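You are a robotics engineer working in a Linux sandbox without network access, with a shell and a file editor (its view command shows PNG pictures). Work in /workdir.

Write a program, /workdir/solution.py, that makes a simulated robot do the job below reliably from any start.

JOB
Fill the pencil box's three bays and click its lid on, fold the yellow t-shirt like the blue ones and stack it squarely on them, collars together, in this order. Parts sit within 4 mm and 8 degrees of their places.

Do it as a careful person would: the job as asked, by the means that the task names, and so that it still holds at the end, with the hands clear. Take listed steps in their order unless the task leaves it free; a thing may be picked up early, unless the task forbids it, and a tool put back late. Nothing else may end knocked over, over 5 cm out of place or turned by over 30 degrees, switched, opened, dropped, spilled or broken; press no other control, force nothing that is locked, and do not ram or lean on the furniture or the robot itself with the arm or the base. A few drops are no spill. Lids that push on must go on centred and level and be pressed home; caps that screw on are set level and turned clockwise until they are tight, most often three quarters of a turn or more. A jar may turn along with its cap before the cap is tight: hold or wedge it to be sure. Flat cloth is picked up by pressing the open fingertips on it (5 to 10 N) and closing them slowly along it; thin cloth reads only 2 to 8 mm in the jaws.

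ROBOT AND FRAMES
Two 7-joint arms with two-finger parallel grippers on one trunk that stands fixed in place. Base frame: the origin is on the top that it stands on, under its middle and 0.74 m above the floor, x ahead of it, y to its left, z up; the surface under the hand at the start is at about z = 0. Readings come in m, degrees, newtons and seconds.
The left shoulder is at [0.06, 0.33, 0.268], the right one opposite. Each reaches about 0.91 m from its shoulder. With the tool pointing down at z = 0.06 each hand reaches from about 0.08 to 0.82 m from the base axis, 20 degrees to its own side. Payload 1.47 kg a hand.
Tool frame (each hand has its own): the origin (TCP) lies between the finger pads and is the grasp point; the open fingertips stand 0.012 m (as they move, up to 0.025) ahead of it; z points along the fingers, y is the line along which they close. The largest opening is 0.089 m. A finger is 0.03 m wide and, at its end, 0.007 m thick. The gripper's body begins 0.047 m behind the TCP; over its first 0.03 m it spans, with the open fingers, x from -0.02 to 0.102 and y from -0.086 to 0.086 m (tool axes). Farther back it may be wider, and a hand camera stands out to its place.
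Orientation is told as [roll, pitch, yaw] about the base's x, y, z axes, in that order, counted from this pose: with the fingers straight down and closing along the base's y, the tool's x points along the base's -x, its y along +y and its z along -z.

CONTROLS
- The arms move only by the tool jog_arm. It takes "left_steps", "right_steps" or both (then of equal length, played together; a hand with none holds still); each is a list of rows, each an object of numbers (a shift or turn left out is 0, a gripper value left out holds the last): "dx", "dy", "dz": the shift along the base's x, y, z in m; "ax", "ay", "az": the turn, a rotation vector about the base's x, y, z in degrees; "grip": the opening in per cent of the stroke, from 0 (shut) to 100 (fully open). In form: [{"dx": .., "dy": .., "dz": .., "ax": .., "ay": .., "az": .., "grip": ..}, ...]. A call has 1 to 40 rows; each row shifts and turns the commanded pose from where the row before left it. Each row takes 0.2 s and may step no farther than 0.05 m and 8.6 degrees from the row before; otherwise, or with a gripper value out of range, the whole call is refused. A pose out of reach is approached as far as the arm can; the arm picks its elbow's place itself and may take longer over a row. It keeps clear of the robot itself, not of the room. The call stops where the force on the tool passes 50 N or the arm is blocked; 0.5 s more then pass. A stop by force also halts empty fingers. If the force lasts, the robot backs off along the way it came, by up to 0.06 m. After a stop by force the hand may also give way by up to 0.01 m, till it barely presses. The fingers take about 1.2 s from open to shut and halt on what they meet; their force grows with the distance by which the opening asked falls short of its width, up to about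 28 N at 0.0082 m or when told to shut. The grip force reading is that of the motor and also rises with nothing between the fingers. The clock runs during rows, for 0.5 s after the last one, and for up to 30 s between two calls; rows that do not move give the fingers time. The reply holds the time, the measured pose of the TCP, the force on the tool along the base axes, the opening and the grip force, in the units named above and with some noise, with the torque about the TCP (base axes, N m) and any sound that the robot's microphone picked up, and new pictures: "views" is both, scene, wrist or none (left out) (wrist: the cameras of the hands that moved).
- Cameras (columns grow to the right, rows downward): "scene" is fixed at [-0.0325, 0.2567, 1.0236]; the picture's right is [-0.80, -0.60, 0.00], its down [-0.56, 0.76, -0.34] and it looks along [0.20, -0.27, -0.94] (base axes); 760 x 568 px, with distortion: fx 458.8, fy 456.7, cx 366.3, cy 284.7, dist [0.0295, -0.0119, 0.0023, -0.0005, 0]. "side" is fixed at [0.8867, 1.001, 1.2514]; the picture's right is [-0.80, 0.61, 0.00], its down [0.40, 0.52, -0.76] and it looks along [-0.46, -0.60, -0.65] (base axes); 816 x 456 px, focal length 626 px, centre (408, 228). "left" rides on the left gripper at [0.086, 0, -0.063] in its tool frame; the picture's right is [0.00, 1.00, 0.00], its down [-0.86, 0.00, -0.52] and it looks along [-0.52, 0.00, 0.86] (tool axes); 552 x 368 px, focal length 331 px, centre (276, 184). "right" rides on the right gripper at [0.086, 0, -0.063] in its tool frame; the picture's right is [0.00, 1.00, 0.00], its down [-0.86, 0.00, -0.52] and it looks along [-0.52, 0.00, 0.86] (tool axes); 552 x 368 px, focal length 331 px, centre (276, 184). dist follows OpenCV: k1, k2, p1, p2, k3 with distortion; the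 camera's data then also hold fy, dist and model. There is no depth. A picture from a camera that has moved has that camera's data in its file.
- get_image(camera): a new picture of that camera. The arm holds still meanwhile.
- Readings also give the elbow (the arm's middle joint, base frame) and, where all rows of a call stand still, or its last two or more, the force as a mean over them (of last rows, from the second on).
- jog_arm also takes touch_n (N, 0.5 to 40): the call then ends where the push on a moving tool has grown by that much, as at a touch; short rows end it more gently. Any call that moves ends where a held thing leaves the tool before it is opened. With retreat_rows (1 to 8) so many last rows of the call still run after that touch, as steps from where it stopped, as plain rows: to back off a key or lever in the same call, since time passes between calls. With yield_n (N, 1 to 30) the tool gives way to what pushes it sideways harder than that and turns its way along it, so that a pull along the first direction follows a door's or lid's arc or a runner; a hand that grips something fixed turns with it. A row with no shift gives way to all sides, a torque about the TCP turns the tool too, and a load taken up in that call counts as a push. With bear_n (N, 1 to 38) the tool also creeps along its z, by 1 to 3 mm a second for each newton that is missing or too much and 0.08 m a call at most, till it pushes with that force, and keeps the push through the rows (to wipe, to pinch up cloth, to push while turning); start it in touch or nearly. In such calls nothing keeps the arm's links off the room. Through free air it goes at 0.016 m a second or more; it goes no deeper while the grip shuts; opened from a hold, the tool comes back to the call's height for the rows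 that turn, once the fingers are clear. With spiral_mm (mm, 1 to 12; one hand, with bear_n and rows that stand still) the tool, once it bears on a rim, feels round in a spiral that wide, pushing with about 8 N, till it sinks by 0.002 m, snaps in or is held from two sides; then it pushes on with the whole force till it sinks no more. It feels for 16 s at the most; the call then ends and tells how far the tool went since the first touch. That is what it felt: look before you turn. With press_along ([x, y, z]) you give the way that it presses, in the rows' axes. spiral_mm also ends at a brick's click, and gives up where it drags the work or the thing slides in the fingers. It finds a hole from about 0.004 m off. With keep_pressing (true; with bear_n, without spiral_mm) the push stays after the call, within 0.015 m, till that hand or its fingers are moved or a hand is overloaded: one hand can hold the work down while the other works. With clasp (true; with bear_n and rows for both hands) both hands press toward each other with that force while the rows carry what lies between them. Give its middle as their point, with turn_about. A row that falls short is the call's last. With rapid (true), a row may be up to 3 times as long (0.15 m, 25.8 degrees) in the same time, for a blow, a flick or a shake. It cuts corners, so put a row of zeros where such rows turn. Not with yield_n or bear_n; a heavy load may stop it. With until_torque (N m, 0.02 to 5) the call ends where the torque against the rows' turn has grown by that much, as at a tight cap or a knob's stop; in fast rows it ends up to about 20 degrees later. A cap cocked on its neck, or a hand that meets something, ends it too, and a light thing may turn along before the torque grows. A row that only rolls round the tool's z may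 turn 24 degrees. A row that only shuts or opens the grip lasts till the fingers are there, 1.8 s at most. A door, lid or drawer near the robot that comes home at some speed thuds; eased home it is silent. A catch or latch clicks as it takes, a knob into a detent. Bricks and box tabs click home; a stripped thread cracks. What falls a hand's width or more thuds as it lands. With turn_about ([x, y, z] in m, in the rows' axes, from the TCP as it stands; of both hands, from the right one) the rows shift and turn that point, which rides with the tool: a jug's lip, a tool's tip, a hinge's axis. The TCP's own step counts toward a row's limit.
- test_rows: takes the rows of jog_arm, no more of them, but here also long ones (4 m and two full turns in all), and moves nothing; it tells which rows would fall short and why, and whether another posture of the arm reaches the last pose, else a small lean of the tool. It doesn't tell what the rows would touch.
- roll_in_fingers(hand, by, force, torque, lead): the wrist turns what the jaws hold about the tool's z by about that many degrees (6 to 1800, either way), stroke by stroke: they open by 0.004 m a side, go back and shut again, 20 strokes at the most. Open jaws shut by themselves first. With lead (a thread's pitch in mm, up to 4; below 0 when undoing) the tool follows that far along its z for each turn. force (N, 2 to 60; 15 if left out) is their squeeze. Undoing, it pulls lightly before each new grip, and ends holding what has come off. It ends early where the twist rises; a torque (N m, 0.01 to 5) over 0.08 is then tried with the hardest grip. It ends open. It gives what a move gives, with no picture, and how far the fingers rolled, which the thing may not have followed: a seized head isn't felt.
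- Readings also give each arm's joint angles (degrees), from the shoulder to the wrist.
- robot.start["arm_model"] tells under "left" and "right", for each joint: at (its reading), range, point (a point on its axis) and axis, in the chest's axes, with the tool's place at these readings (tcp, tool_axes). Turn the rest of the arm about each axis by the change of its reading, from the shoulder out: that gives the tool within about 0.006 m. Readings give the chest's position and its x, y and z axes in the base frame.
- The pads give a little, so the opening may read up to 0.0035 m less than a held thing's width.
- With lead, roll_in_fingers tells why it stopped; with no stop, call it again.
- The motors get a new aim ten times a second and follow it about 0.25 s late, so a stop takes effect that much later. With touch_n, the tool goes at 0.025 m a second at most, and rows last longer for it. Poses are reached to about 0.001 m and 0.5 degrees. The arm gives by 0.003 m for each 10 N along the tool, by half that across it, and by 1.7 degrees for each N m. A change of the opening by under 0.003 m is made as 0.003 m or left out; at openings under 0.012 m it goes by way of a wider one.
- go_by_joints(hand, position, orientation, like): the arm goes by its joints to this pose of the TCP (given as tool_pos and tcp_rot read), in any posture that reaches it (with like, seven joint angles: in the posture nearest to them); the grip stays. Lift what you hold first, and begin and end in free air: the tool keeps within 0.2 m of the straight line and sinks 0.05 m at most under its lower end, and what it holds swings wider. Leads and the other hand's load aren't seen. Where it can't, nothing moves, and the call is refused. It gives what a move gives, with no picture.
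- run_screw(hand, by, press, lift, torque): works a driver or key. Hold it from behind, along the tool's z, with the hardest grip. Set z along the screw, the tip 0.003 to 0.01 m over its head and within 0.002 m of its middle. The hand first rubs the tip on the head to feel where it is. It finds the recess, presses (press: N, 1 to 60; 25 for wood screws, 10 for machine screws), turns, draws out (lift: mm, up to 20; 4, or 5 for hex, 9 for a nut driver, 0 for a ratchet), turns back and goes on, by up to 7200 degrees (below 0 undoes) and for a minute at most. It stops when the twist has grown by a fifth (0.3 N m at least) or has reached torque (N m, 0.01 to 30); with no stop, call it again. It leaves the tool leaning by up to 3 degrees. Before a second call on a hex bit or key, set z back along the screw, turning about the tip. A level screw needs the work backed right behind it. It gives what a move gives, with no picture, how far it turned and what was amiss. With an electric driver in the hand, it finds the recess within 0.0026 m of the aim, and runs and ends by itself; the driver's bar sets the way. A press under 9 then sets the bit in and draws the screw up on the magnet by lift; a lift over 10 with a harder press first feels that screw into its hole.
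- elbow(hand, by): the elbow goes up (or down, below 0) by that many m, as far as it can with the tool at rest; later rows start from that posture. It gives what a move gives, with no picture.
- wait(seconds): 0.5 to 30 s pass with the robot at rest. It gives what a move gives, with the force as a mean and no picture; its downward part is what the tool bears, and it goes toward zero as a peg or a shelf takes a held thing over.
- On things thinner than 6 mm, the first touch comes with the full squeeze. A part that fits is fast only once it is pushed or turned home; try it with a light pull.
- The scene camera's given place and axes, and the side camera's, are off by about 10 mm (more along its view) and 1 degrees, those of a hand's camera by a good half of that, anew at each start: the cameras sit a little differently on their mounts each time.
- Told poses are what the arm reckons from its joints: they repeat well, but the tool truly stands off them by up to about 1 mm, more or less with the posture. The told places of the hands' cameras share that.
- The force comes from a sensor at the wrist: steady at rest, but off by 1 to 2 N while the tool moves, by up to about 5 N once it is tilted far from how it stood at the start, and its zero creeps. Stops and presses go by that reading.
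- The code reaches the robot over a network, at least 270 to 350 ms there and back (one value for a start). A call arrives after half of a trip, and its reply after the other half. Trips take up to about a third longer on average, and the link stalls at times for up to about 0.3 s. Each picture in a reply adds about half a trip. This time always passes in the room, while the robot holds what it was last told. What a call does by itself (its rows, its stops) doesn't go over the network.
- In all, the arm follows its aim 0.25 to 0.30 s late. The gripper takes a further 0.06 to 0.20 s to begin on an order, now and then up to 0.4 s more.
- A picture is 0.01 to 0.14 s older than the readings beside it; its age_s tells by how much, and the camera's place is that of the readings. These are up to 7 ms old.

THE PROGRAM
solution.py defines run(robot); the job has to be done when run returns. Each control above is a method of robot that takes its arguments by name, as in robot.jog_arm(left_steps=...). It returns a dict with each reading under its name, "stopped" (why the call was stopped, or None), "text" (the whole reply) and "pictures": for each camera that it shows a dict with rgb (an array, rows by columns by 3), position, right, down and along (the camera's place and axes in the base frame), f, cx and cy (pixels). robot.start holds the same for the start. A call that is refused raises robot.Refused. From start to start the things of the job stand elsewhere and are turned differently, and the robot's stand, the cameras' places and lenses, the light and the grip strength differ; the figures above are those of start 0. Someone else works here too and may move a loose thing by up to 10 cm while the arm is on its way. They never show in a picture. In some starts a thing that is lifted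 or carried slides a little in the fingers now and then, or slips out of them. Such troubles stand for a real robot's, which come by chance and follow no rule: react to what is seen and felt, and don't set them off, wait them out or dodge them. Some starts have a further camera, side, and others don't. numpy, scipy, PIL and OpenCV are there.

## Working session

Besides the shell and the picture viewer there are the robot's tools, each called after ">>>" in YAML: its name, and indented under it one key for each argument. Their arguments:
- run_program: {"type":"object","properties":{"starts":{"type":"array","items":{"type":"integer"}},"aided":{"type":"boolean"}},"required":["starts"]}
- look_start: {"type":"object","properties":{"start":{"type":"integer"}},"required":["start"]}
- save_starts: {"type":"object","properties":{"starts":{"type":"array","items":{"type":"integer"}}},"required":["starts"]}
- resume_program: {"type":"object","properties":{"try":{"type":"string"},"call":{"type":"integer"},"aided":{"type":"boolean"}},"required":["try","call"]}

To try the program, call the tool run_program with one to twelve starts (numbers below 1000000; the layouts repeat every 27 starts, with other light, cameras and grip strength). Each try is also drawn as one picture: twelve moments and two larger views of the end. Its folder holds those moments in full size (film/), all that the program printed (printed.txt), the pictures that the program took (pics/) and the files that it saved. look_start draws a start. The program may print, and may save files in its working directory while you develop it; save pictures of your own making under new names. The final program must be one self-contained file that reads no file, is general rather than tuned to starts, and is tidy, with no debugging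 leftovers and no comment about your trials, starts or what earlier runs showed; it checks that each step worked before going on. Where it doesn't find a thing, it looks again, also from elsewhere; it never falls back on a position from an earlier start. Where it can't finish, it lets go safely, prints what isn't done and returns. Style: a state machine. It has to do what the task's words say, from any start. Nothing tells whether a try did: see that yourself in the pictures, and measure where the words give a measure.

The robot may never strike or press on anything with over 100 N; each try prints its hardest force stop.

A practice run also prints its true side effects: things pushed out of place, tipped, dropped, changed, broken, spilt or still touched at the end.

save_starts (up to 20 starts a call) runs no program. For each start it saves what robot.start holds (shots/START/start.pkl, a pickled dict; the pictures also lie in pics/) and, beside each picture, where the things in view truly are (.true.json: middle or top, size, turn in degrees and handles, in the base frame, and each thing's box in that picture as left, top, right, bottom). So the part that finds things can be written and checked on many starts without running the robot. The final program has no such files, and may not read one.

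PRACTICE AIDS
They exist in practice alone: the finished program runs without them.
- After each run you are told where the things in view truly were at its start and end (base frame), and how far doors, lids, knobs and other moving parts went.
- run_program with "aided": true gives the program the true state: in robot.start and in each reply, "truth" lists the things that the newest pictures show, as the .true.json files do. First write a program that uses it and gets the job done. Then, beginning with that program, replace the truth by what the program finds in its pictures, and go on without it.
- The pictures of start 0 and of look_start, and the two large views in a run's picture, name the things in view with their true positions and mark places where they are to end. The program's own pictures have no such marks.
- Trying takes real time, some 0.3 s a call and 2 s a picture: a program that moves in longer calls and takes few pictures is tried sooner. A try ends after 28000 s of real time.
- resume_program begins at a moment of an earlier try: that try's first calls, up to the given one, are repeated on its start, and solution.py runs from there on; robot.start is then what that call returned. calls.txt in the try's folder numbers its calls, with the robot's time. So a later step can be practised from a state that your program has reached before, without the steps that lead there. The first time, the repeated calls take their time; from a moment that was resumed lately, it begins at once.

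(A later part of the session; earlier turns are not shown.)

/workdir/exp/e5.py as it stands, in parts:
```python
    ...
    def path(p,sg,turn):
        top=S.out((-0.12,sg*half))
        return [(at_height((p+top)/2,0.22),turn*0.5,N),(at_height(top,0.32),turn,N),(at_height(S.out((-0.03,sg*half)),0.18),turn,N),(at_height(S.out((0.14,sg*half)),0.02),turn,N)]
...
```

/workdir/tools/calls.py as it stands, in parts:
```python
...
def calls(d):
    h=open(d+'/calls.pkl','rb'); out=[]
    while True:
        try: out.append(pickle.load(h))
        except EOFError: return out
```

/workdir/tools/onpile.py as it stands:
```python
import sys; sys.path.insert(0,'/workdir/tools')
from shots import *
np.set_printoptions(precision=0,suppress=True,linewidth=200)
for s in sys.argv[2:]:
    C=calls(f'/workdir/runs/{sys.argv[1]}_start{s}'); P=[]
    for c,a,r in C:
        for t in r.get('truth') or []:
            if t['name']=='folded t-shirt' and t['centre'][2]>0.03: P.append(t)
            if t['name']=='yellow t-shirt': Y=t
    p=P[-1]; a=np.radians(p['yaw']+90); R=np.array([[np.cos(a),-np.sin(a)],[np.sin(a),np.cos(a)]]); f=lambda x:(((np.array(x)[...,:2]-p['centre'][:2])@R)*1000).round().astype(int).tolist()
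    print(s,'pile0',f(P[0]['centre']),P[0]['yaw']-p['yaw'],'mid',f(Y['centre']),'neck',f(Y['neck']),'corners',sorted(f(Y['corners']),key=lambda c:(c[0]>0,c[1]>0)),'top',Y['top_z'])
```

```bash
cd /workdir && cat src/30_room.py src/32_box.py src/34_items.py
```

```text
# ---------------------------------------------------------------- the room

# The top of the bench, anticlockwise, in a frame at its front left corner. Walls run along its back and left side.
BENCH = np.array([(0, 0), (1.2, 0), (1.2, 0.8), (-0.165, 0.8), (-0.165, 0.15), (0, 0.15)])


def outline_points(corners, spacing):
    """Points along a closed anticlockwise outline, and the outward normal at each."""
    points, normals = [], []
    for a, b in zip(corners, np.roll(corners, -1, 0)):
        count = max(int(np.linalg.norm(b - a) / spacing), 1)
        points.append(a + np.outer((np.arange(count) + 0.5) / count, b - a))
        normals.append(np.tile(turn2(-np.pi / 2) @ unit(b - a), (count, 1)))
    return np.concatenate(points), np.concatenate(normals)


def find_board(view, near=None):
    """The board of the school things, headed toward the robot: the wooden square that the lid lies by."""
    if near is None:
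        lids = [points for points in view.blobs("teal", 0.02, step=0.004) if 150 < len(points) < 1200]
        if not lids:
            return None
        near = lids[0].mean(0)
    points = grid_points(Place(near, 0), 0.3, 0.002)
    wood = view.sample(view.mask("wood"), at_height(points, BOARD_HEIGHT)) > 0.5
    wood = cv2.morphologyEx(wood.astype(np.uint8), cv2.MORPH_OPEN, disc(1))
    count, labels = cv2.connectedComponents(cv2.dilate(wood, disc(8)))
    if count < 2:
        return None
    points = points[labels * wood == 1 + np.argmax(np.bincount((labels * wood).ravel())[1:])]
    place, size = rectangle(points, 0.2)
    if not (0.15 < size[0] < 0.2 and size[1] > 0.08):
        return None
    short = max(BOARD_SIZE - size[1], 0) / 2 * np.sign(place.into(near)[1])
    middle = place.out((0, short))
    return Place(middle, angle_of(-middle) + wrap(place.angle - angle_of(-middle), np.pi / 2))


def find_bench(views, guess):
    """The place near the guess at which the bench's outline lies on steps from bright to dark."""
    step, search = 0.004, 30
    points, normals = outline_points(BENCH, 0.012)
    middle = (BENCH.min(0) + BENCH.max(0)) / 2
    half = np.round(np.ptp(BENCH, axis=0) / 2 / step + search + 4) * step
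    inside, outside = (np.round((points + normals * s - middle + half) / step).astype(int) for s in (-0.005, 0.005))
    best = (-np.inf, guess)
    for angle in guess.angle + np.radians(np.arange(-10, 10.1, 0.5)):
        frame = Place(guess.out(middle), angle)
        grid = at_height(grid_points(frame, half, step), 0.0)
        score = np.zeros((2 * search + 1,) * 2)
        for view in views:
            gray = view.sample(view.gray, grid)
            gray = np.log(np.where(cv2.erode(gray, disc(1)) > 0, gray, np.nan))
            windows = np.lib.stride_tricks.sliding_window_view(gray, score.shape)
            bright, dark = (windows[at[:, 1] - search, at[:, 0] - search] for at in (inside, outside))
            score += np.nansum(np.clip(bright - dark, -0.1, 0.2), 0)
        row, column = np.unravel_index(np.argmax(score), score.shape)
        if score.max() > best[0]:
            best = score.max(), Place(frame.out((np.array([column, row]) - search) * step - middle), angle)
    return best[1]


# ---------------------------------------------------------------- the pencil box, and the hand cameras' true mounting

# The outline of the right open finger as the hand camera sees it, in the tool frame.
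FINGER = np.array([(0.0147, 0.051, 0.012), (0.0147, 0.045, 0.012), (-0.015, 0.045, 0.012), (-0.015, 0.045, -0.015)])
MOUNTING_SPREAD = np.array([0.007] * 3 + [0.005] * 3)


def bay_corners(bay):
    x0, y0, x1, y1 = bay
    return np.array([(x0, y0), (x1, y0), (x1, y1), (x0, y1)])


def box_edges(view, box):
    """The inner edges of the rims as pairs of pixels, each with its darker side on its left."""
    corners = view.project(at_height(box.out([bay_corners(bay) for bay in BAYS.values()]), RIM_HEIGHT))
    return np.stack([corners, np.roll(corners, -1, 1)], 2).reshape(-1, 2, 2)


def finger_edges(mounting):
    camera = dict(zip(("right", "down", "along"), CAMERA_AXES.T), position=CAMERA_PLACE, f=330.8, cx=276, cy=184, rgb=None)
    corners = View(camera, mounting).project([FINGER, FINGER[::-1] * [1, -1, 1]])
    return np.stack([corners[:, :-1], corners[:, 1:]], 2).reshape(-1, 2, 2)


def edge_normals(edges):
    along = edges[:, 1] - edges[:, 0]
    return along @ [[0, 1], [-1, 0]] / np.linalg.norm(along, axis=1, keepdims=True)


def trace(view, edges, reach):
    """Where the picture steps from dark to bright within reach of the edges: edge numbers and pixels."""
    counts = (np.linalg.norm(edges[:, 1] - edges[:, 0], axis=1) / 3).astype(int) + 1
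    which = np.repeat(np.arange(len(edges)), counts)
    share = np.concatenate([np.linspace(0.15, 0.85, count) for count in counts])[:, None]
    starts, normals = edges[which, 0] * (1 - share) + edges[which, 1] * share, edge_normals(edges)[which]
    offsets = np.arange(-reach - 2, reach + 2.01, 0.125)
    pixels = starts[:, None] + normals[:, None] * offsets[:, None]
    values = ndimage.map_coordinates(view.gray, [pixels[..., 1], pixels[..., 0]], order=1, cval=np.nan)
    slope = np.nan_to_num(ndimage.gaussian_filter1d(values, 5, axis=1, order=1))[:, 16:-16]
    peak = slope.argmax(1)
    found = (slope.max(1) > 0.002) & (peak > 0) & (peak < slope.shape[1] - 1)
    return which[found], pixels[found, peak[found] + 16]


def off_edges(edges, which, pixels):
    return ((pixels - edges[which, 0]) * edge_normals(edges)[which]).sum(1)


def trace_box(view, box, reach):
    which, pixels = trace(view, box_edges(view, box), reach)
    seen = picture_margin(pixels) > -10
    return which[seen], pixels[seen]


def fit_box(view, box):
    """The box's place from its rims, starting at a rough one, and the share of each rim edge that fits."""
    for reach in (4, 2.5, 2):
        traced = trace_box(view, box, reach)
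        if len(traced[0]) < 30:
            return box, np.zeros(12)
        fit = optimize.least_squares(lambda p: off_edges(box_edges(view, Place(p, p[2])), *traced), [*box.xy, box.angle],
                                     loss="cauchy", f_scale=0.6, x_scale=[0.001, 0.001, 0.01])
        box = Place(fit.x, fit.x[2])
    edges = box_edges(view, box)
    wanted = np.linalg.norm(edges[:, 1] - edges[:, 0], axis=1) / 3 + 0.5
    return box, np.bincount(traced[0][np.abs(fit.fun) < 1.3], minlength=12) / wanted


def find_box(view, near, within):
    """The pencil box, found by the pattern of its bright rims; None if it doesn't show."""
    step = 0.0015
    points = grid_points(Place(near, 0), within + 0.08, step)
    gray = view.sample(view.gray, at_height(points, RIM_HEIGHT))
    gray = cv2.GaussianBlur(np.log(np.where(gray > 0, gray, 1) + 0.1), (0, 0), 0.7)
    lines = np.minimum(cv2.morphologyEx(gray, cv2.MORPH_TOPHAT, disc(3)), 0.3)
    patch = grid_points(Place((0, 0), 0), 0.08, step)
    inner = (slice(len(patch) // 2, -(len(patch) // 2)),) * 2
    spread = np.sqrt(cv2.blur(lines ** 2, patch.shape[:2]) - cv2.blur(lines, patch.shape[:2]) ** 2 + 1e-4)[inner]
    found = []
    for angle in np.radians(np.arange(0, 180, 3)):
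        local = Place((0, 0), angle).into(patch)
        rims = (np.abs(local) < BOX_HALF).all(-1)
        for bay in BAYS.values():
            rims &= ~((local > bay[:2]) & (local < bay[2:])).all(-1)
        rims = cv2.GaussianBlur(rims.astype(np.float32), (0, 0), 0.9)
        match = cv2.matchTemplate(lines, (rims - rims.mean()) / rims.std() / rims.size, cv2.TM_CCORR) / spread
        found.append((match.max(), Place(points[inner].reshape(-1, 2)[match.argmax()], angle)))
    score, box = max(found, key=lambda entry: entry[0])
    box, shares = max((fit_box(view, Place(box.xy, box.angle + turn)) for turn in (0, np.pi)), key=lambda f: f[1].sum())
    find_box.info = score, shares
    return box if score > 0.3 and np.median(shares) > 0.6 else None


def fit_fingers(views):
    """The mounting of a hand camera as far as its view of the open fingers tells it, and the fingers' traced edges."""
    mounting = np.zeros(6)
    for reach in (45, 20, 8, 3):
        traced = [np.concatenate(part) for part in zip(*(trace(view, finger_edges(mounting), reach) for view in views))]
        mounting = optimize.least_squares(lambda m: np.r_[off_edges(finger_edges(m), *traced), 8 * m / MOUNTING_SPREAD],
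                                          mounting, loss="soft_l1", f_scale=reach / 6, x_scale=0.01).x
    return mounting, traced


def find_mounting(views, near):
    """How a hand camera truly sits, so that its fingers and the box near a point fit all its pictures.

    Gives the mounting and the number of pictures that agree with it."""
    mounting, fingers = fit_fingers(views)
    views = [View(view.picture, mounting) for view in views]
    seen = [(view, box) for view in views if (box := find_box(view, near, 0.05))]
    if not seen:
        return mounting, 0
    rims = [(view.picture, trace_box(view, box, 2)) for view, box in seen]

    def rim_misses(p):
        return [off_edges(box_edges(View(picture, p[:6]), Place(p[6:], p[8])), *traced) for picture, traced in rims]

    def misses(p):
        return np.concatenate([off_edges(finger_edges(p[:6]), *fingers), *rim_misses(p), 3 * p[:6] / MOUNTING_SPREAD])

    fit = optimize.least_squares(misses, np.r_[mounting, seen[0][1].xy, seen[0][1].angle], loss="soft_l1", x_scale=0.01).x
    find_mounting.info = fingers, rims, fit
    return fit[:6], sum(np.percentile(np.abs(miss), 80) < 2.5 for miss in rim_misses(fit))


# ---------------------------------------------------------------- finding the school things

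def end_contrast(view, item, band, z):
    """How well the item's plain ends stand out from the ground beside them, if its coloured band lies at this place."""
    score = 0.0
    for x in item.ends:
        patches = [grid_points(Place(band.out((x - np.mean(item.band), y)), band.angle), 0.002, 0.001)
                   for y in (0, 0.015, -0.015)]
        end, *sides = (np.log(view.sample(view.balanced, at_height(patch, z)).mean((0, 1)) + 0.05) for patch in patches)
        score += np.linalg.norm(sides - end, axis=1).min()
    return score


def locate(view, item, near, within, ground):
    """The place of an item near a point, or None. ground gives the height of what it lies on at a point."""
    step = 0.0004 if within < 0.15 else 0.0015
    band = np.array([(x, y * item.width / 2, z) for x in item.band for y in (-1, 1) for z in (0, item.height)])
    z = ground(near) + item.height * 0.75
    for points in view.blobs(item.colour, z, near, within, step):
        if not 0.4 < len(points) * step ** 2 / np.ptp(item.band) / item.width < 3.2:
            continue
        angle = rectangle(points)[0].angle
        fits = []
        for turn in np.radians([0, 90, 180, 270]):
            seen, size = extents(points, angle + turn)
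            place = Place(seen.xy, seen.angle)
            for _ in range(3):
                corners = at_height(place.out(band[:, :2]), band[:, 2] + ground(place.xy))
                expected, expected_size = extents(view.on_plane(view.project(corners), z), place.angle, 0)
                place = Place(place.xy + seen.xy - expected.xy, place.angle)
            misfit = np.abs(size - expected_size).max()
            fits.append((end_contrast(view, item, seen, z) - 25 * misfit, misfit, place))
        _, misfit, place = max(fits, key=lambda fit: fit[0])
        locate.info = misfit
        if misfit < 0.004 + 0.012 * view.position[2] + 0.03 * item.length:
            return place
    return None


def box_outline(box):
    return at_height(LID.footprint(box), RIM_HEIGHT)


def bay_of(item, box):
    if item is LID:
        return box
    return Place(box.out(bay_corners(BAYS[item.name]).mean(0)), box.angle)


def same_place(first, second, distance, degrees):
    return (np.linalg.norm(first.xy - second.xy) < distance
            and abs(wrap(first.angle - second.angle, np.pi)) < np.radians(degrees))
```

```bash
cd /workdir && cat src/40_desk.py; cat tools/shots.py tools/cam.py tools/calls.py; ls runs | tail -30; ls runs | wc -l
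```

```text
# ---------------------------------------------------------------- filling and closing the pencil box

def holding_pose(item, xy, side, lean, bottom):
    """The tool's pose when it holds an item by the middle, with the item's underside at the height bottom."""
    drawn_back = np.interp(item.span, [0.035, 0.05, 0.065, 0.089], [-0.001, 0.001, 0.004, 0.011])
    return tip_pose(at_height(xy, bottom + item.grip_height - drawn_back), side, (heading(side) * lean).T)


class Desk:
    """Knows where the school things lie, and moves them."""
    HOVER = 0.075

    def __init__(self, rig, bench, board):
        self.rig, self.bench, self.board = rig, bench, board
        self.box = None
        self.places = {}
        self.hands = []

    def ground(self, xy):
        if self.box and (np.abs(self.box.into(xy)) < BOX_HALF).all():
            return FLOOR_HEIGHT
        return BOARD_HEIGHT if np.abs(self.board.into(xy)).max() < BOARD_SIZE / 2 else 0.0

    # looking

    def note(self, view, within=0.45):
        """Remember all that a wide picture shows, and give the names."""
        found = {item.name: locate(view, item, self.board.xy, within, self.ground) for item in ITEMS + [LID]}
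        found = {name: place for name, place in found.items() if place}
        self.places.update(found)
        box = find_box(view, self.board.xy, 0.34) if "dist" not in view.picture else None
        self.box = box or self.box
        return list(found) + ["box"] * bool(box)

    def search(self, name):
        """Look over the bench from one place after another till the thing shows."""
        for offset in ((0, -0.05), (0, -0.18), (0, 0.16), (-0.16, 0), (0.18, -0.05), (0.3, 0.2)):
            try:
                if name in self.note(look(self.rig, ring(self.board.out(offset), 0.2), 0.45)):
                    return
            except Refusal:
                continue
        if name not in self.note(self.rig.picture("scene"), 0.8):
            raise Setback("the %s is nowhere to be seen" % name)

    def calibrate(self, hand):
        """Find how the hand's camera sits. Only hands for which that works out handle the school things."""
        views, radial = [], angle_of(self.box.xy - self.rig.arms[hand].shoulder[:2])
        for distance, slant, side in ((0.34, 0, -1.6), (0.25, 0.3, -0.5), (0.25, -0.3, 0.6), (0.2, 0, 1.6)):
            try:
                views.append(look(self.rig, box_outline(self.box), distance, [hand],
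                                  slant=heading(radial + np.pi / 2) * slant, side=radial + np.pi + side))
            except Refusal:
                continue
        self.rig.mountings[hand], agreeing = find_mounting(views or [self.rig.picture(hand)], self.box.xy)
        if agreeing >= 3:
            self.hands.append(hand)

    def close_look(self, hand, item):
        for attempt in range(2):
            old = self.places[item.name]
            view = look(self.rig, at_height(item.footprint(old), item.height), 0.17 + 0.3 * item.length, [hand])
            place = locate(view, item, old.xy, 0.13, self.ground)
            if not place:
                self.search(item.name)
                continue
            self.places[item.name] = place
            if np.linalg.norm(place.xy - old.xy) < 0.025:
                return place
        raise Setback("no clear view of the %s" % item.name)

    def look_at_box(self, hand):
        for attempt in range(3):
            old = self.box
            view = look(self.rig, box_outline(old), 0.2, [hand])
            box = find_box(view, old.xy, 0.04)
            if not box:
                self.search("box")
                continue
            self.box = box
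            if np.linalg.norm(box.xy - old.xy) < 0.025:
                return view
        raise Setback("no clear view of the pencil box")

    # planning

    def plan_move(self, hand, item, target):
        """A way to take an item from where it lies to a place. The tags hold the camera's side and the tool's lean."""
        source = self.places[item.name]
        flips, leans = (g.ravel() for g in np.meshgrid([0, np.pi], np.linspace(-1, 1, 7) * item.most_lean))
        sides = source.angle + item.turn + flips
        spots = source.xy - (heading(sides) * leans).T * 0.1
        first = (*holding_pose(item, spots, sides, leans, self.HOVER), 12 * np.abs(leans), np.column_stack([sides, leans]))

        def beside_target(pose, tag):
            turned, across = (g.ravel() for g in np.meshgrid(target.angle + item.turn + np.array([0, np.pi]), [0.085, -0.085]))
            spots = target.out(np.column_stack([0 * across, across]))
            return (*holding_pose(item, spots, turned, tag[1], self.HOVER), 0.1 * np.abs(wrap(turned - tag[0])),
                    np.column_stack([turned, np.full(4, tag[1])]))

        def over(place, bottom, back=0.0):
            return lambda pose, tag: (*holding_pose(item, place.xy - heading(tag[0]) * tag[1] * back, tag[:1], tag[1], bottom),
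                                      np.zeros(1), tag[None])

        stages = [over(source, 0.0), over(source, self.HOVER, 0.1), beside_target,
                  over(target, 0.04), over(target, 0.005), over(target, self.HOVER)]
        self.rig.cargo = item.length / 2
        plan = self.rig.plan(hand, first, stages)
        if not plan or plan.cost > 2.5:
            plan = self.rig.plan(hand, first, stages, width=40, wild=60) or plan
        self.rig.cargo = 0.0
        return plan

    def best_hand(self, item, target):
        plans = [plan for hand in self.hands if (plan := self.plan_move(hand, item, target))]
        return min(plans, key=lambda plan: plan.cost).hand if plans else None

    def free_places(self, item):
        """Bare, level places for an item, nearest to the box first."""
        spots = grid_points(Place(self.box.xy, self.bench.angle), 0.4, 0.025).reshape(-1, 2)
        along, back = self.bench.into(spots).T
        room = [along, back, BENCH[2, 1] - back, np.linalg.norm(np.maximum(np.abs(self.board.into(spots)) - BOARD_SIZE / 2, 0), axis=1)]
        others = [(LID, self.box)] + [(other, self.places[other.name]) for other in ITEMS + [LID]
                                      if other.name != item.name and other.name in self.places]
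        room += [segment_distance(spots, *place.out([(-other.length / 2, 0), (other.length / 2, 0)])) - other.width / 2
                 for other, place in others]
        room += [segment_distance(at_height(spots, 0.05), a, b) - radius - 0.06
                 for a, b, radius in self.rig.posts() + list(self.rig.heaps.values())]
        spots = spots[np.min(room, 0) > item.length / 2 + 0.02]
        spots = spots[np.argsort(np.linalg.norm(spots - self.box.xy, axis=1))]
        return [Place(spot, self.box.angle) for spot in spots[:60:5]]

    # handling

    def feel_down(self, hand, depth, force=3.0, step=0.0015):
        """Lower the hand till it touches. Gives how far it sank before the touch."""
        height = self.rig.pose(hand)[0][2]
        self.rig.shift(hand, -UP * depth, step, touch_n=force)
        return height - self.rig.pose(hand)[0][2]

    def feel_top(self, hand, highest):
        """The height of what lies under the shut fingertips; they come back up afterwards."""
        rig, start = self.rig, self.rig.pose(hand)
        rig.grip(hand, 0.0)
        rig.shift(hand, UP * (highest + 0.003 - tip_height(rig.pose(hand))))
        self.feel_down(hand, highest - 0.008)
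        top = tip_height(rig.pose(hand))
        rig.follow(hand, [start])
        return top

    def lies_level(self, item):
        place = self.places[item.name]
        grounds = [self.ground(point) for point in outline_points(item.footprint(place), 0.005)[0]]
        return FLOOR_HEIGHT not in grounds and max(grounds) == self.ground(place.xy)

    def check_held(self, hand, item):
        if not -0.005 < self.rig.width(hand) - item.span < 0.0035:
            raise Setback("the %s is not properly in the fingers" % item.name)

    def pick(self, plan, item, level):
        rig, hand, place = self.rig, plan.hand, self.places[item.name]
        rig.stand_clear(other_hand(hand), plan.postures)
        rig.travel(plan)
        rig.settle_on(hand, plan.poses[0])
        again = locate(rig.picture(hand), item, place.xy, 0.13, self.ground)
        audit(rig, "hover", item, again, place)
        if not again or np.linalg.norm(again.xy - place.xy) > (0.004 if level else 0.012):
            raise Setback("the %s is no longer where it was" % item.name)
        bottom = self.ground(place.xy) if level else max(self.feel_top(hand, item.height + 0.03) - item.height - 0.002, 0)
        rig.grip(hand, item.span + (0.008 if level else 0.012))
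        drop = item.height - item.grip_height + 0.012
        above = plan.poses[1][0] + UP * (bottom + drop), plan.poses[1][1]
        rig.settle_on(hand, above)
        if self.feel_down(hand, drop, 4.0, 0.003) < drop - (0.002 if level else 0.004):
            raise Setback("something is in the way of the fingers at the %s" % item.name)
        rig.jog({hand: [grip_row(item.span - 0.001), grip_row(0.0), {}]})
        self.check_held(hand, item)
        rig.follow(hand, [above, plan.poses[2]], 0.02)
        unhindered(rig.follow(hand, [plan.poses[3]], 0.035))
        self.check_held(hand, item)

    def lay_aside(self, item, level):
        """Put an item on a bare place, from which it can be taken squarely."""
        for item, target in product([item, *item.awkward_grips()], self.free_places(item)):
            hand = self.best_hand(item, target)
            if hand:
                break
        else:
            raise Setback("no hand can take the %s" % item.name)
        self.close_look(hand, item)
        plan = self.plan_move(hand, item, target)
        if not plan:
            raise Setback("no way to move the %s" % item.name)
        self.pick(plan, item, level)
        self.rig.follow(hand, [plan.poses[4]])
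        self.feel_down(hand, 0.046, 3.0, 0.002)
        self.places[item.name] = target
        self.let_go(plan, item)

    def let_go(self, plan, item):
        self.rig.jog({plan.hand: [{"dz": 0.0007}, grip_row(item.span + 0.006), {}]})
        self.rig.follow(plan.hand, [plan.poses[-1]], 0.02)

    def lower_into_box(self, plan, item):
        """Lower the held item past the box's rims, feeling round a little where it catches on them."""
        rig, hand, planned = self.rig, plan.hand, bay_of(item, self.box)
        rig.settle_on(hand, plan.poses[3])
        box, shares = fit_box(rig.picture(hand), self.box)
        audit(rig, "aim", None, box, self.box, shares)
        if np.sort(shares)[-4] < 0.6 or not same_place(box, self.box, 0.004, 2):
            return False
        position, axes = plan.poses[5]
        position = position + UP * (RIM_HEIGHT + 0.003 - 0.005)
        rig.follow(hand, [plan.poses[4]])
        if item is LID:
            rig.settle_on(hand, (position + UP * 0.012, axes))
            if self.feel_down(hand, 0.012) < 0.0105:
                return False
        for offset in ((0, 0), (1.6, 0), (-1.6, 0), (0, 1.2), (0, -1.2), (3.4, 0), (-3.4, 0)):
            rig.settle_on(hand, (position + at_height(planned.out(np.array(offset) / 1000) - planned.xy, 0.0), axes))
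            if offset == (0, 0):
                audit(rig, "over", item, hand, self.box)
            self.check_held(hand, item)
            if self.feel_down(hand, 0.0135, 3.0, 0.001) > 0.0052:
                return True
            rig.shift(hand, UP * (position[2] - rig.pose(hand)[0][2]))
        return False

    def put_on_box(self, item):
        """Take an item to its place in or on the box and let go of it there. Gives the hand."""
        hand = self.best_hand(item, bay_of(item, self.box))
        if hand:
            self.look_at_box(hand)
            self.close_look(hand, item)
        if not hand or not self.lies_level(item):
            self.lay_aside(item, self.lies_level(item))
            return None
        plan = self.plan_move(hand, item, bay_of(item, self.box))
        if not plan:
            raise Setback("no way to move the %s" % item.name)
        self.pick(plan, item, True)
        if not self.lower_into_box(plan, item):
            self.rig.follow(hand, [plan.poses[k] for k in (6, 3, 2)])
            raise Setback("the %s did not go into its place" % item.name)
        self.places[item.name] = bay_of(item, self.box)
        self.let_go(plan, item)
        return hand

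    def press(self, hand, top, force):
        """Press with shut fingertips on what lies under them. Gives the height it ends at and whether it clicked."""
        rig, start = self.rig, self.rig.pose(hand)
        rig.grip(hand, 0.0)
        rig.shift(hand, UP * (top + 0.014 - tip_height(rig.pose(hand))))
        self.feel_down(hand, 0.02, 3.0, 0.002)
        heard = rig.now["text"] + rig.jog({hand: [{}] * 10}, bear_n=force, press_along=[0, 0, -1])["text"]
        rig.shift(hand, UP * (top + 0.008 - tip_height(rig.pose(hand))))
        self.feel_down(hand, 0.014, 2.0, 0.001)
        height = tip_height(rig.pose(hand))
        rig.follow(hand, [start])
        return height, "click" in heard

    def misplaced(self):
        """The items that a look from above doesn't show in their bays."""
        view = self.look_at_box(self.hands[0])
        places = {item: locate(view, item, self.box.xy, 0.1, self.ground) for item in ITEMS}
        self.places.update({item.name: place for item, place in places.items() if place})
        for item, place in places.items():
            audit(self.rig, "in", item, place, bay_of(item, self.box))
        return [item for item, place in places.items() if not (place and same_place(place, bay_of(item, self.box), 0.0035, 7))]
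import sys,glob,os,cv2,numpy as np
sys.path.insert(0,'/workdir/tools')
from cam import *
from calls import calls
def shots(d):
    """[(file, picture, truth dict)] for the get_image calls of hand cameras"""
    C=[(a['camera'],r) for c,a,r in calls(d) if c=='get_image' and a['camera'] in('left','right')]
    F=[f for f in sorted(glob.glob(d+'/pics/*_left.png')+glob.glob(d+'/pics/*_right.png')) if not os.path.exists(f.rsplit('_',1)[0]+'_scene.png')]
    return [(f,loadpic(f),{t['name']:t for t in r.get('truth',[])}) for f,(h,r) in zip(F[len(F)-len(C):],C)]
def plan_view(p,c,a,half,size,z=0.004):
    R=np.array([[np.cos(a),-np.sin(a)],[np.sin(a),np.cos(a)]])
    X,Y=np.meshgrid(np.linspace(-half,half,size),np.linspace(half,-half,size))
    W=np.stack([X,Y],-1)@R.T+c
    uv=proj(p,np.dstack([W,0*X+z])).astype(np.float32)-0.5
    im=cv2.remap(p['rgb'],uv[...,0],uv[...,1],cv2.INTER_CUBIC)[:,:,::-1].copy()
    def px(P):
        q=(np.array(P[:2])-c)@R; return int((q[0]+half)/2/half*size),int((half-q[1])/2/half*size)
    return im,px
def tile(ims,cols,out):
    while len(ims)%cols: ims.append(ims[0]*0)
    cv2.imwrite(out,np.vstack([np.hstack(ims[k:k+cols]) for k in range(0,len(ims),cols)]))
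import numpy as np,cv2,pickle,json,glob
def proj(p,P):
    d=np.asarray(P,float)-p['position']
    z=d@np.array(p['along']); x=d@np.array(p['right'])/z; y=d@np.array(p['down'])/z
    if 'dist' in p:
        k1,k2,p1,p2,k3=p['dist']; r2=x*x+y*y; g=1+k1*r2+k2*r2*r2+k3*r2**3
        x,y=x*g+2*p1*x*y+p2*(r2+2*x*x),y*g+p1*(r2+2*y*y)+2*p2*x*y
        z=np.where(r2>1.6,-1,z)
    u=p['cx']+p['f']*x; v=p['cy']+p.get('fy',p['f'])*y
    return np.stack([np.where(z>0,u,-9),np.where(z>0,v,-9)],-1)
def ortho(p,x0,x1,y0,y1,res,z=0):
    X,Y=np.meshgrid(np.arange(x0,x1,res),np.arange(y1,y0,-res))
    uv=proj(p,np.stack([X,Y,0*X+z],-1)).astype(np.float32)
    return cv2.remap(p['rgb'],uv[...,0],uv[...,1],cv2.INTER_CUBIC)[:,:,::-1].copy()
def start(i): return pickle.load(open(f'/workdir/shots/{i}/start.pkl','rb'))
def truth(i):
    th={}
    for f in sorted(glob.glob(f'/workdir/shots/{i}/pics/*.true.json')):
        for t in json.load(open(f))['things']: th.setdefault(t['name'],t)
    return th
def loadpic(f):
    p=json.load(open(f[:-4]+'.json'))
    p={k:(np.array(v) if isinstance(v,list) else v) for k,v in p.items()}
    p['rgb']=cv2.imread(f)[:,:,::-1].copy(); return p
def grid(im,x0,x1,y0,y1,res,st=.1):
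    for x in np.arange(np.ceil(x0/st)*st,x1,st):
        u=int(round((x-x0)/res))
        cv2.putText(im,'%.1f'%x,(u-10,10),0,.3,(0,255,255),1)
        for y in np.arange(np.ceil(y0/st)*st,y1,st):
            v=int(round((y1-y)/res)); cv2.circle(im,(u,v),1,(0,0,255),-1); cv2.putText(im,'%.1f'%y,(0,v+3),0,.3,(0,255,255),1)
    return im
import pickle,glob,numpy as np
def calls(d):
    h=open(d+'/calls.pkl','rb'); out=[]
    while True:
        try: out.append(pickle.load(h))
        except EOFError: return out
019_start3
019_start4
019_start5
019_start6
019_start7
019_start8
020_start0
020_start1
020_start12
020_start13
020_start2
020_start26
020_start3
020_start4
020_start5
020_start6
020_start7
020_start8
021_start0
021_start1
021_start12
021_start13
021_start2
021_start26
021_start3
021_start4
021_start5
021_start6
021_start7
021_start8
131
```

```bash
cd /workdir && rm -f view/a.png && python3 tools/stage.py view/a.png 310 6 021 HALF:0:0.24:0.008,PACKET:0:0.16:0.012,ONPILE:0:0.16:0.055 1 2 4 7 5 6 0 3 8 12 13 26; python3 tools/onpile.py 021 1 2 4 7 5 6 0 3 8 12 13 26; python3 - <<'E'
import sys; sys.path.insert(0,'/workdir/tools')
from shots import *
C=calls('/workdir/runs/021_start1')
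for c,a,r in C[::-1]:
    if r.get('truth'):
        for t in r['truth']: print(t)
        break
E
```

```text
1 pile0 [1, 0] -1.0 mid [-18, 19] neck [77, 13] corners [[-110, -66], [-109, 105], [59, -88], [87, 102]] top 0.091
2 pile0 [-2, -7] 0.0 mid [-10, -3] neck [86, -6] corners [[-103, -89], [-106, 83], [79, -99], [74, 104]] top 0.085
4 pile0 [-33, -1] 1.0 mid [-52, 12] neck [53, -3] corners [[-152, -70], [-132, 96], [38, -98], [54, 92]] top 0.084
7 pile0 [2, -1] 0.0 mid [-22, -2] neck [84, -10] corners [[-126, -80], [-103, 91], [71, -109], [78, 97]] top 0.083
5 pile0 [3, 0] 0.0 mid [-12, -5] neck [80, -33] corners [[-120, -73], [-94, 93], [72, -92], [89, 78]] top 0.084
6 pile0 [0, 0] 0.0 mid [142, 82] neck [4, 91] corners [[-30, 133], [65, -14], [332, -5], [355, 138]] top 0.187
0 pile0 [6, 0] 0.0 mid [-4, 8] neck [99, -4] corners [[-109, -72], [-92, 102], [81, -100], [88, 94]] top 0.083
3 pile0 [2, 0] 1.0 mid [-14, 9] neck [86, -2] corners [[-117, -66], [-94, 102], [69, -104], [85, 91]] top 0.084
8 pile0 [0, 0] 0.0 mid [-14, 1] neck [89, 3] corners [[-113, -82], [-108, 82], [83, -92], [72, 101]] top 0.079
12 pile0 [4, 0] 0.0 mid [-2, 1] neck [91, -37] corners [[-120, -50], [-47, 117], [34, -130], [113, 72]] top 0.087
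13 pile0 [1, 0] 0.0 mid [0, -14] neck [95, -37] corners [[-103, -92], [-90, 73], [80, -113], [97, 76]] top 0.088
26 pile0 [1, -1] 0.0 mid [-14, -22] neck [87, -62] corners [[-129, -75], [-81, 82], [45, -137], [108, 47]] top 0.084
{'name': 'pencil box', 'centre': [0.292, 0.092, 0.007], 'size': [0.141, 0.058, 0.014], 'yaw': 159.0, 'tilt': 0, 'foot_top_z': [0.0, 0.014]}
{'name': 'flat highlighter', 'centre': [0.244, -0.025, 0.014], 'size': [0.124, 0.019, 0.016], 'yaw': 135.0, 'tilt': 0, 'foot_top_z': [0.006, 0.022]}
{'name': 'small glue stick', 'centre': [0.234, -0.085, 0.016], 'size': [0.076, 0.019, 0.019], 'yaw': 135.0, 'tilt': 11, 'foot_top_z': [0.004, 0.027]}
{'name': 'school eraser', 'centre': [0.393, -0.113, 0.008], 'size': [0.043, 0.019, 0.016], 'yaw': -132.0, 'tilt': 0, 'foot_top_z': [0.0, 0.016]}
{'name': 'pencil box lid', 'centre': [0.166, -0.102, 0.019], 'size': [0.141, 0.058, 0.026], 'yaw': 135.0, 'tilt': 0, 'foot_top_z': [0.006, 0.032]}
{'name': 'yellow t-shirt', 'centre': [-0.251, 0.526, 0.061], 'corners': [[-0.126, 0.536, 0.047], [-0.252, 0.651, 0.065], [-0.382, 0.54, 0.069], [-0.26, 0.392, 0.058]], 'top_z': 0.091, 'own_corners': [[-0.304, 0.442, 0.062], [-0.32, 0.479, 0.062], [-0.301, 0.525, 0.064], [-0.194, 0.491, 0.056]], 'lies_open': 0.25, 'neck': [-0.319, 0.459, 0.063]}
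{'name': 'folded t-shirt', 'centre': [-0.277, 0.525, 0.037], 'size': [0.189, 0.229, 0.021], 'yaw': 138.0, 'tilt': 0, 'foot_top_z': [0.027, 0.048]}
{'name': 'folded t-shirt', 'centre': [-0.282, 0.513, 0.016], 'size': [0.189, 0.229, 0.021], 'yaw': 135.0, 'tilt': 0, 'foot_top_z': [0.004, 0.028]}
{'name': 'shirt board', 'centre': [-0.278, 0.517, 0.003], 'size': [0.22, 0.26, 0.006], 'yaw': 136.0, 'tilt': 0, 'foot_top_z': [0.0, 0.006]}
```

View /workdir/view/a.png

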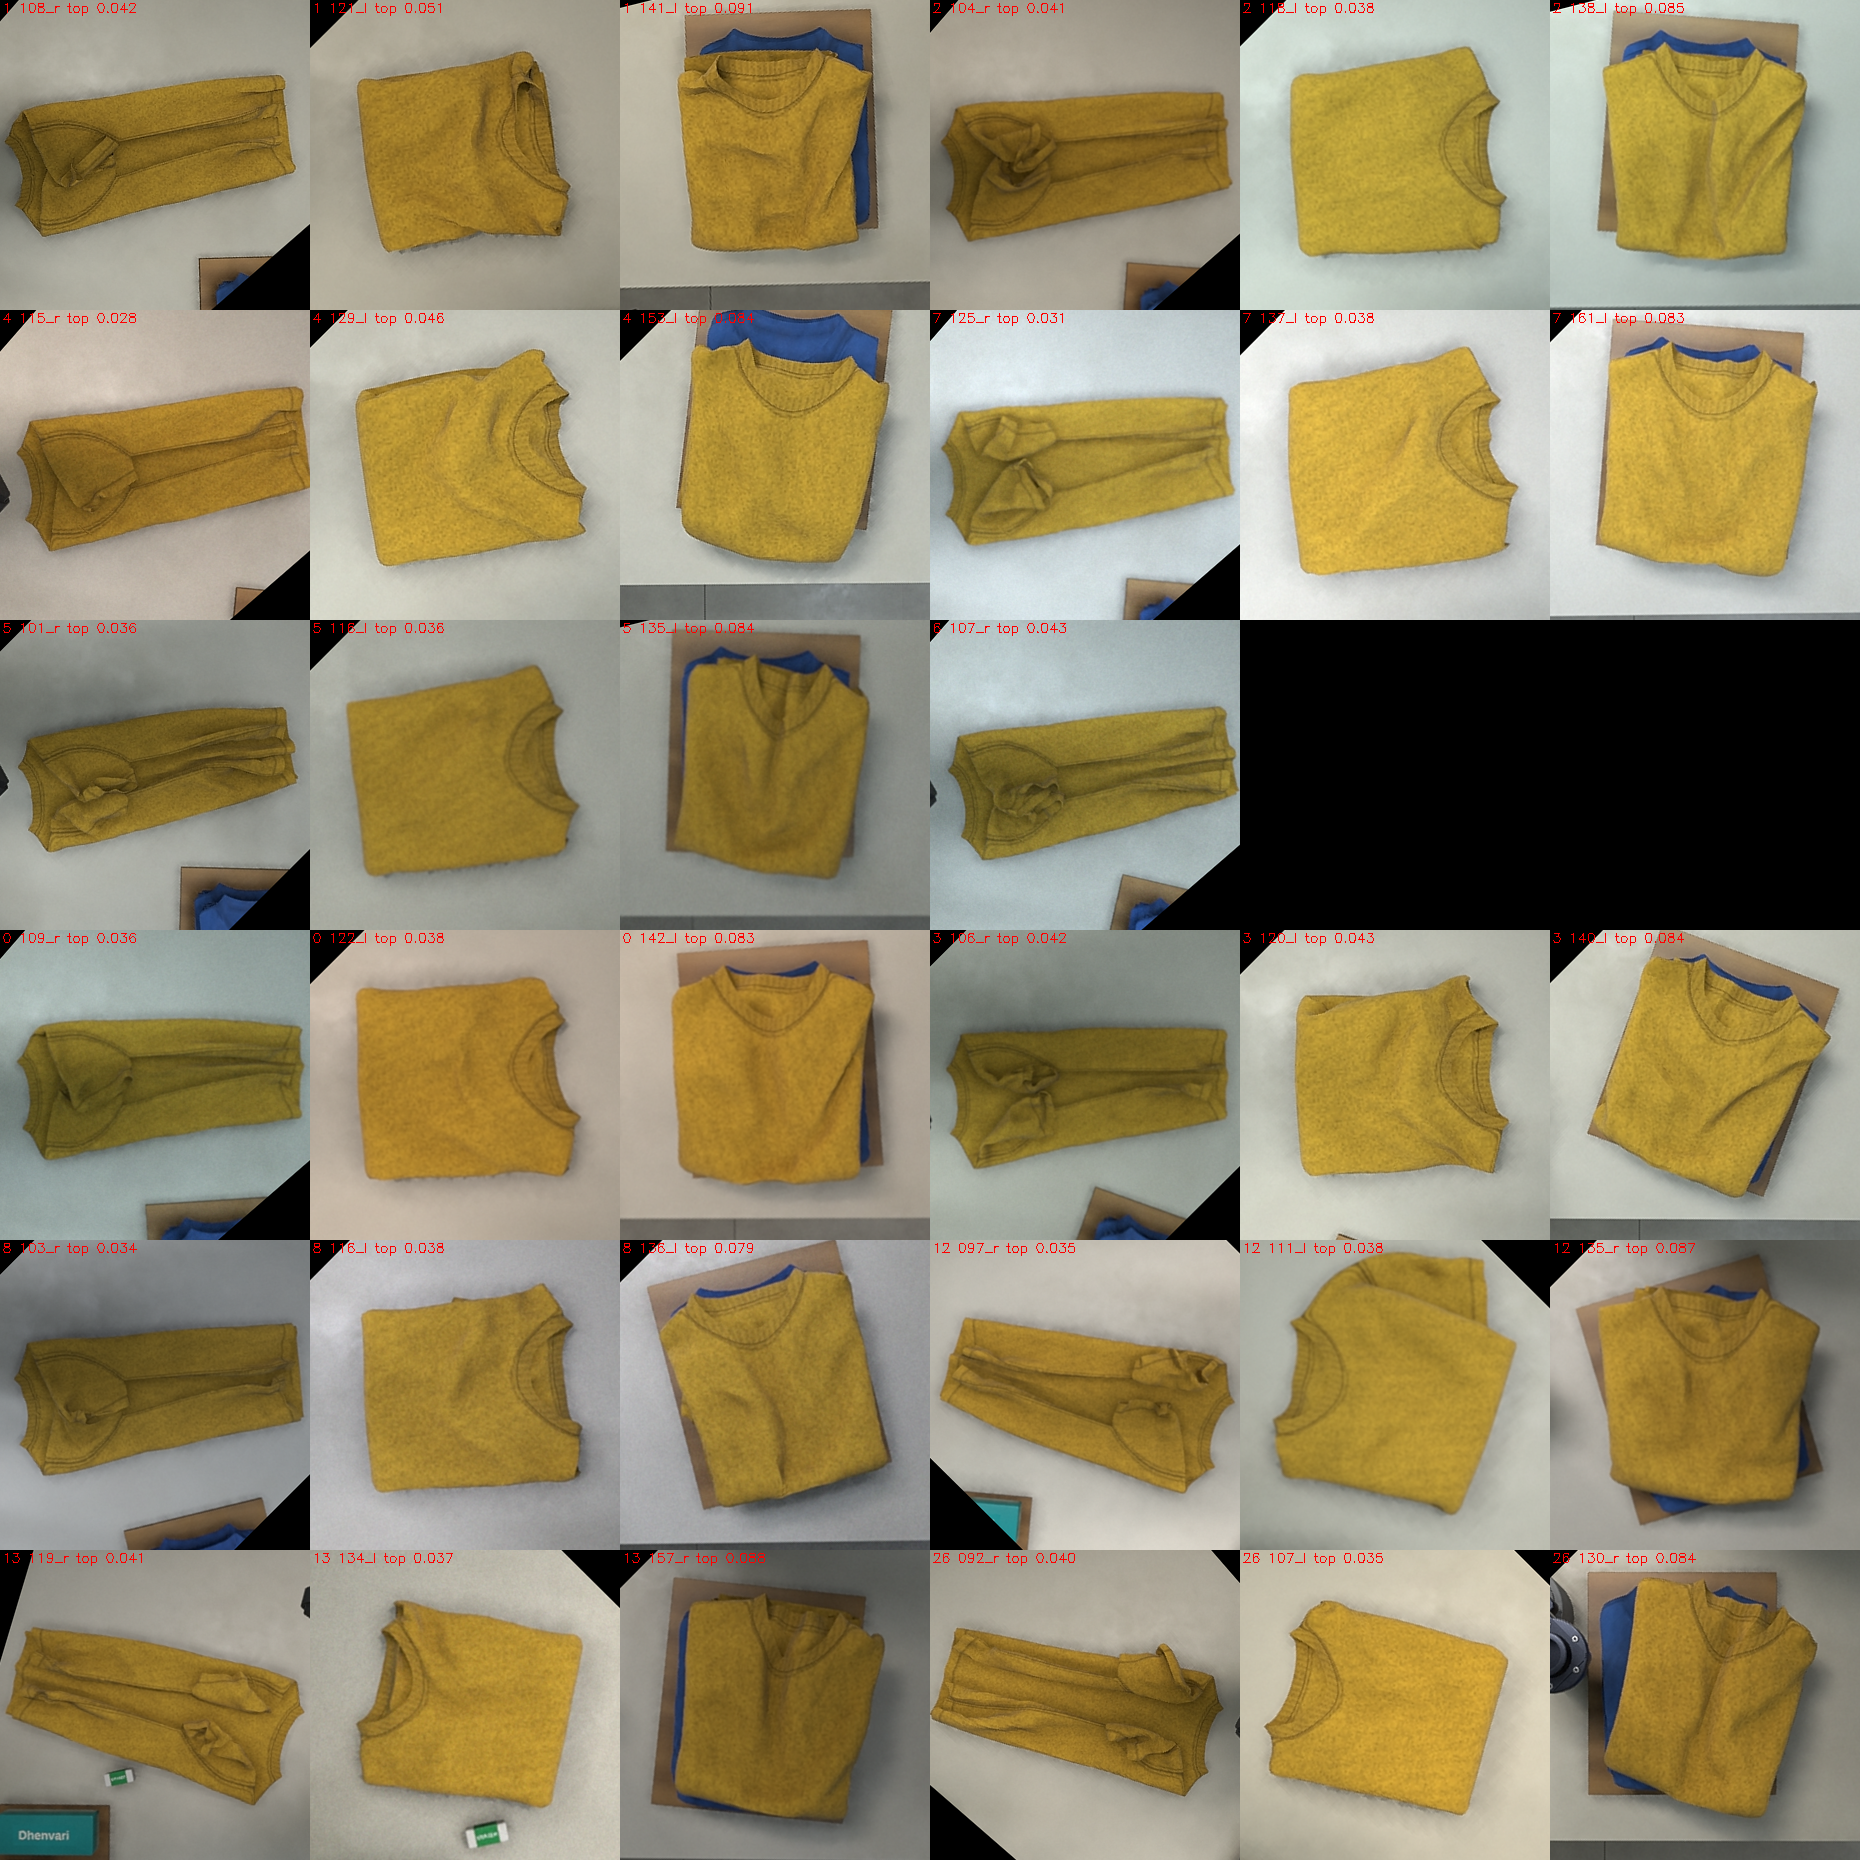

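```bash
cd /workdir && rm -f view/a.png && python3 tools/stage.py view/a.png 300 6 021 PACKET:0:0.16:0.012,PACKET:-2:0.16:0.012,ONPILE:0:0.16:0.055 2 7 5 0 3 8 13 26; for s in 2 7 5 0 3 8 13 26; do echo $s; grep 'PLANS\|LINE\|ONPILE' runs/021_start$s/log.txt | tail -5 | cut -c1-150; done; tail -1 runs/012_start*/log.txt | grep real | cut -c1-60; cat tools/mid.py
```

```text
2
LINE [0.041 0.113] 81.24999999999999
PLANS [('l', 0.2, 0, [0, 0])]
LINE [-0.     0.005] 2.0000000000000027
PLANS [('l', 0.3, 0, [0, 17, 28, 28, 28, 28])]
ONPILE [-0.007  0.007] -2.250000000000013
7
LINE [0.051 0.106] 77.25000000000003
PLANS [('l', 0.2, 0, [0, 0])]
LINE [0.003 0.003] 0.0
PLANS [('l', 0.3, 0, [0, 17, 28, 28, 28, 28])]
ONPILE [-0.017 -0.001] -2.250000000000013
5
LINE [0.043 0.062] 81.75
PLANS [('l', 0.1, 0, [0, 0])]
LINE [-0.    -0.003] 0.0
PLANS [('l', 0.3, 0, [0, 17, 28, 28, 28, 45])]
ONPILE [-0.006 -0.007] -7.250000000000007
0
LINE [ 0.061 -0.009] 90.24999999999999
PLANS [('l', 0.2, 0, [0, 0])]
LINE [ 0.002 -0.005] 2.749999999999982
PLANS [('l', 0.8, 0, [0, 8, 8, 32, 32, 32])]
ONPILE [-0.004  0.006] -7.99999999999996
3
LINE [0.04 0.11] 65.24999999999996
PLANS [('l', 0.2, 0, [0, 0])]
LINE [ 0.004 -0.003] 1.2499999999999987
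PLANS [('l', 0.5, 0, [0, 17, 28, 28, 32, 17])]
ONPILE [-0.004  0.01 ] -4.749999999999984
8
LINE [ 0.048 -0.077] 101.74999999999999
PLANS [('l', 0.2, 0, [0, 0])]
LINE [-0.    -0.002] -0.5000000000000198
PLANS [('l', 0.3, 0, [0, 17, 28, 28, 28, 45])]
ONPILE [-0.008  0.003] -1.9999999999999774
13
LINE [0.243 0.162] -23.425286226979143
PLANS [('l', 0.1, 0, [0, 0])]
LINE [0.002 0.004] 0.3247137730208541
PLANS [('r', 1.2, 0, [12, 14, 12, 12, 25, 31, 17, 17])]
ONPILE [ 0.001 -0.015] -2.500000000000048
26
LINE [0.226 0.163] -21.67528622697915
PLANS [('l', 0.1, 0, [0, 0])]
LINE [-0.002 -0.005] -0.6752862269791345
PLANS [('r', 1.5, 0, [12, 17, 17, 9, 17, 31, 31, 31])]
ONPILE [-0.    -0.023] -16.00000000000002
import sys,glob,os
# mid.py run start idx... : files of the carry-end pictures
d=f'/workdir/runs/{sys.argv[1]}_start{sys.argv[2]}/pics'
S=sorted(glob.glob(d+'/*_scene.png'))[1:]
for i in sys.argv[3:]:
    b=S[int(i)][:-10]
    print(*[f if os.path.exists(f) else b+'_scene.png' for f in [b+'_'+c+'.png' for c in os.environ.get('C','left right scene').split()]])tail: option used in invalid context -- 1
```

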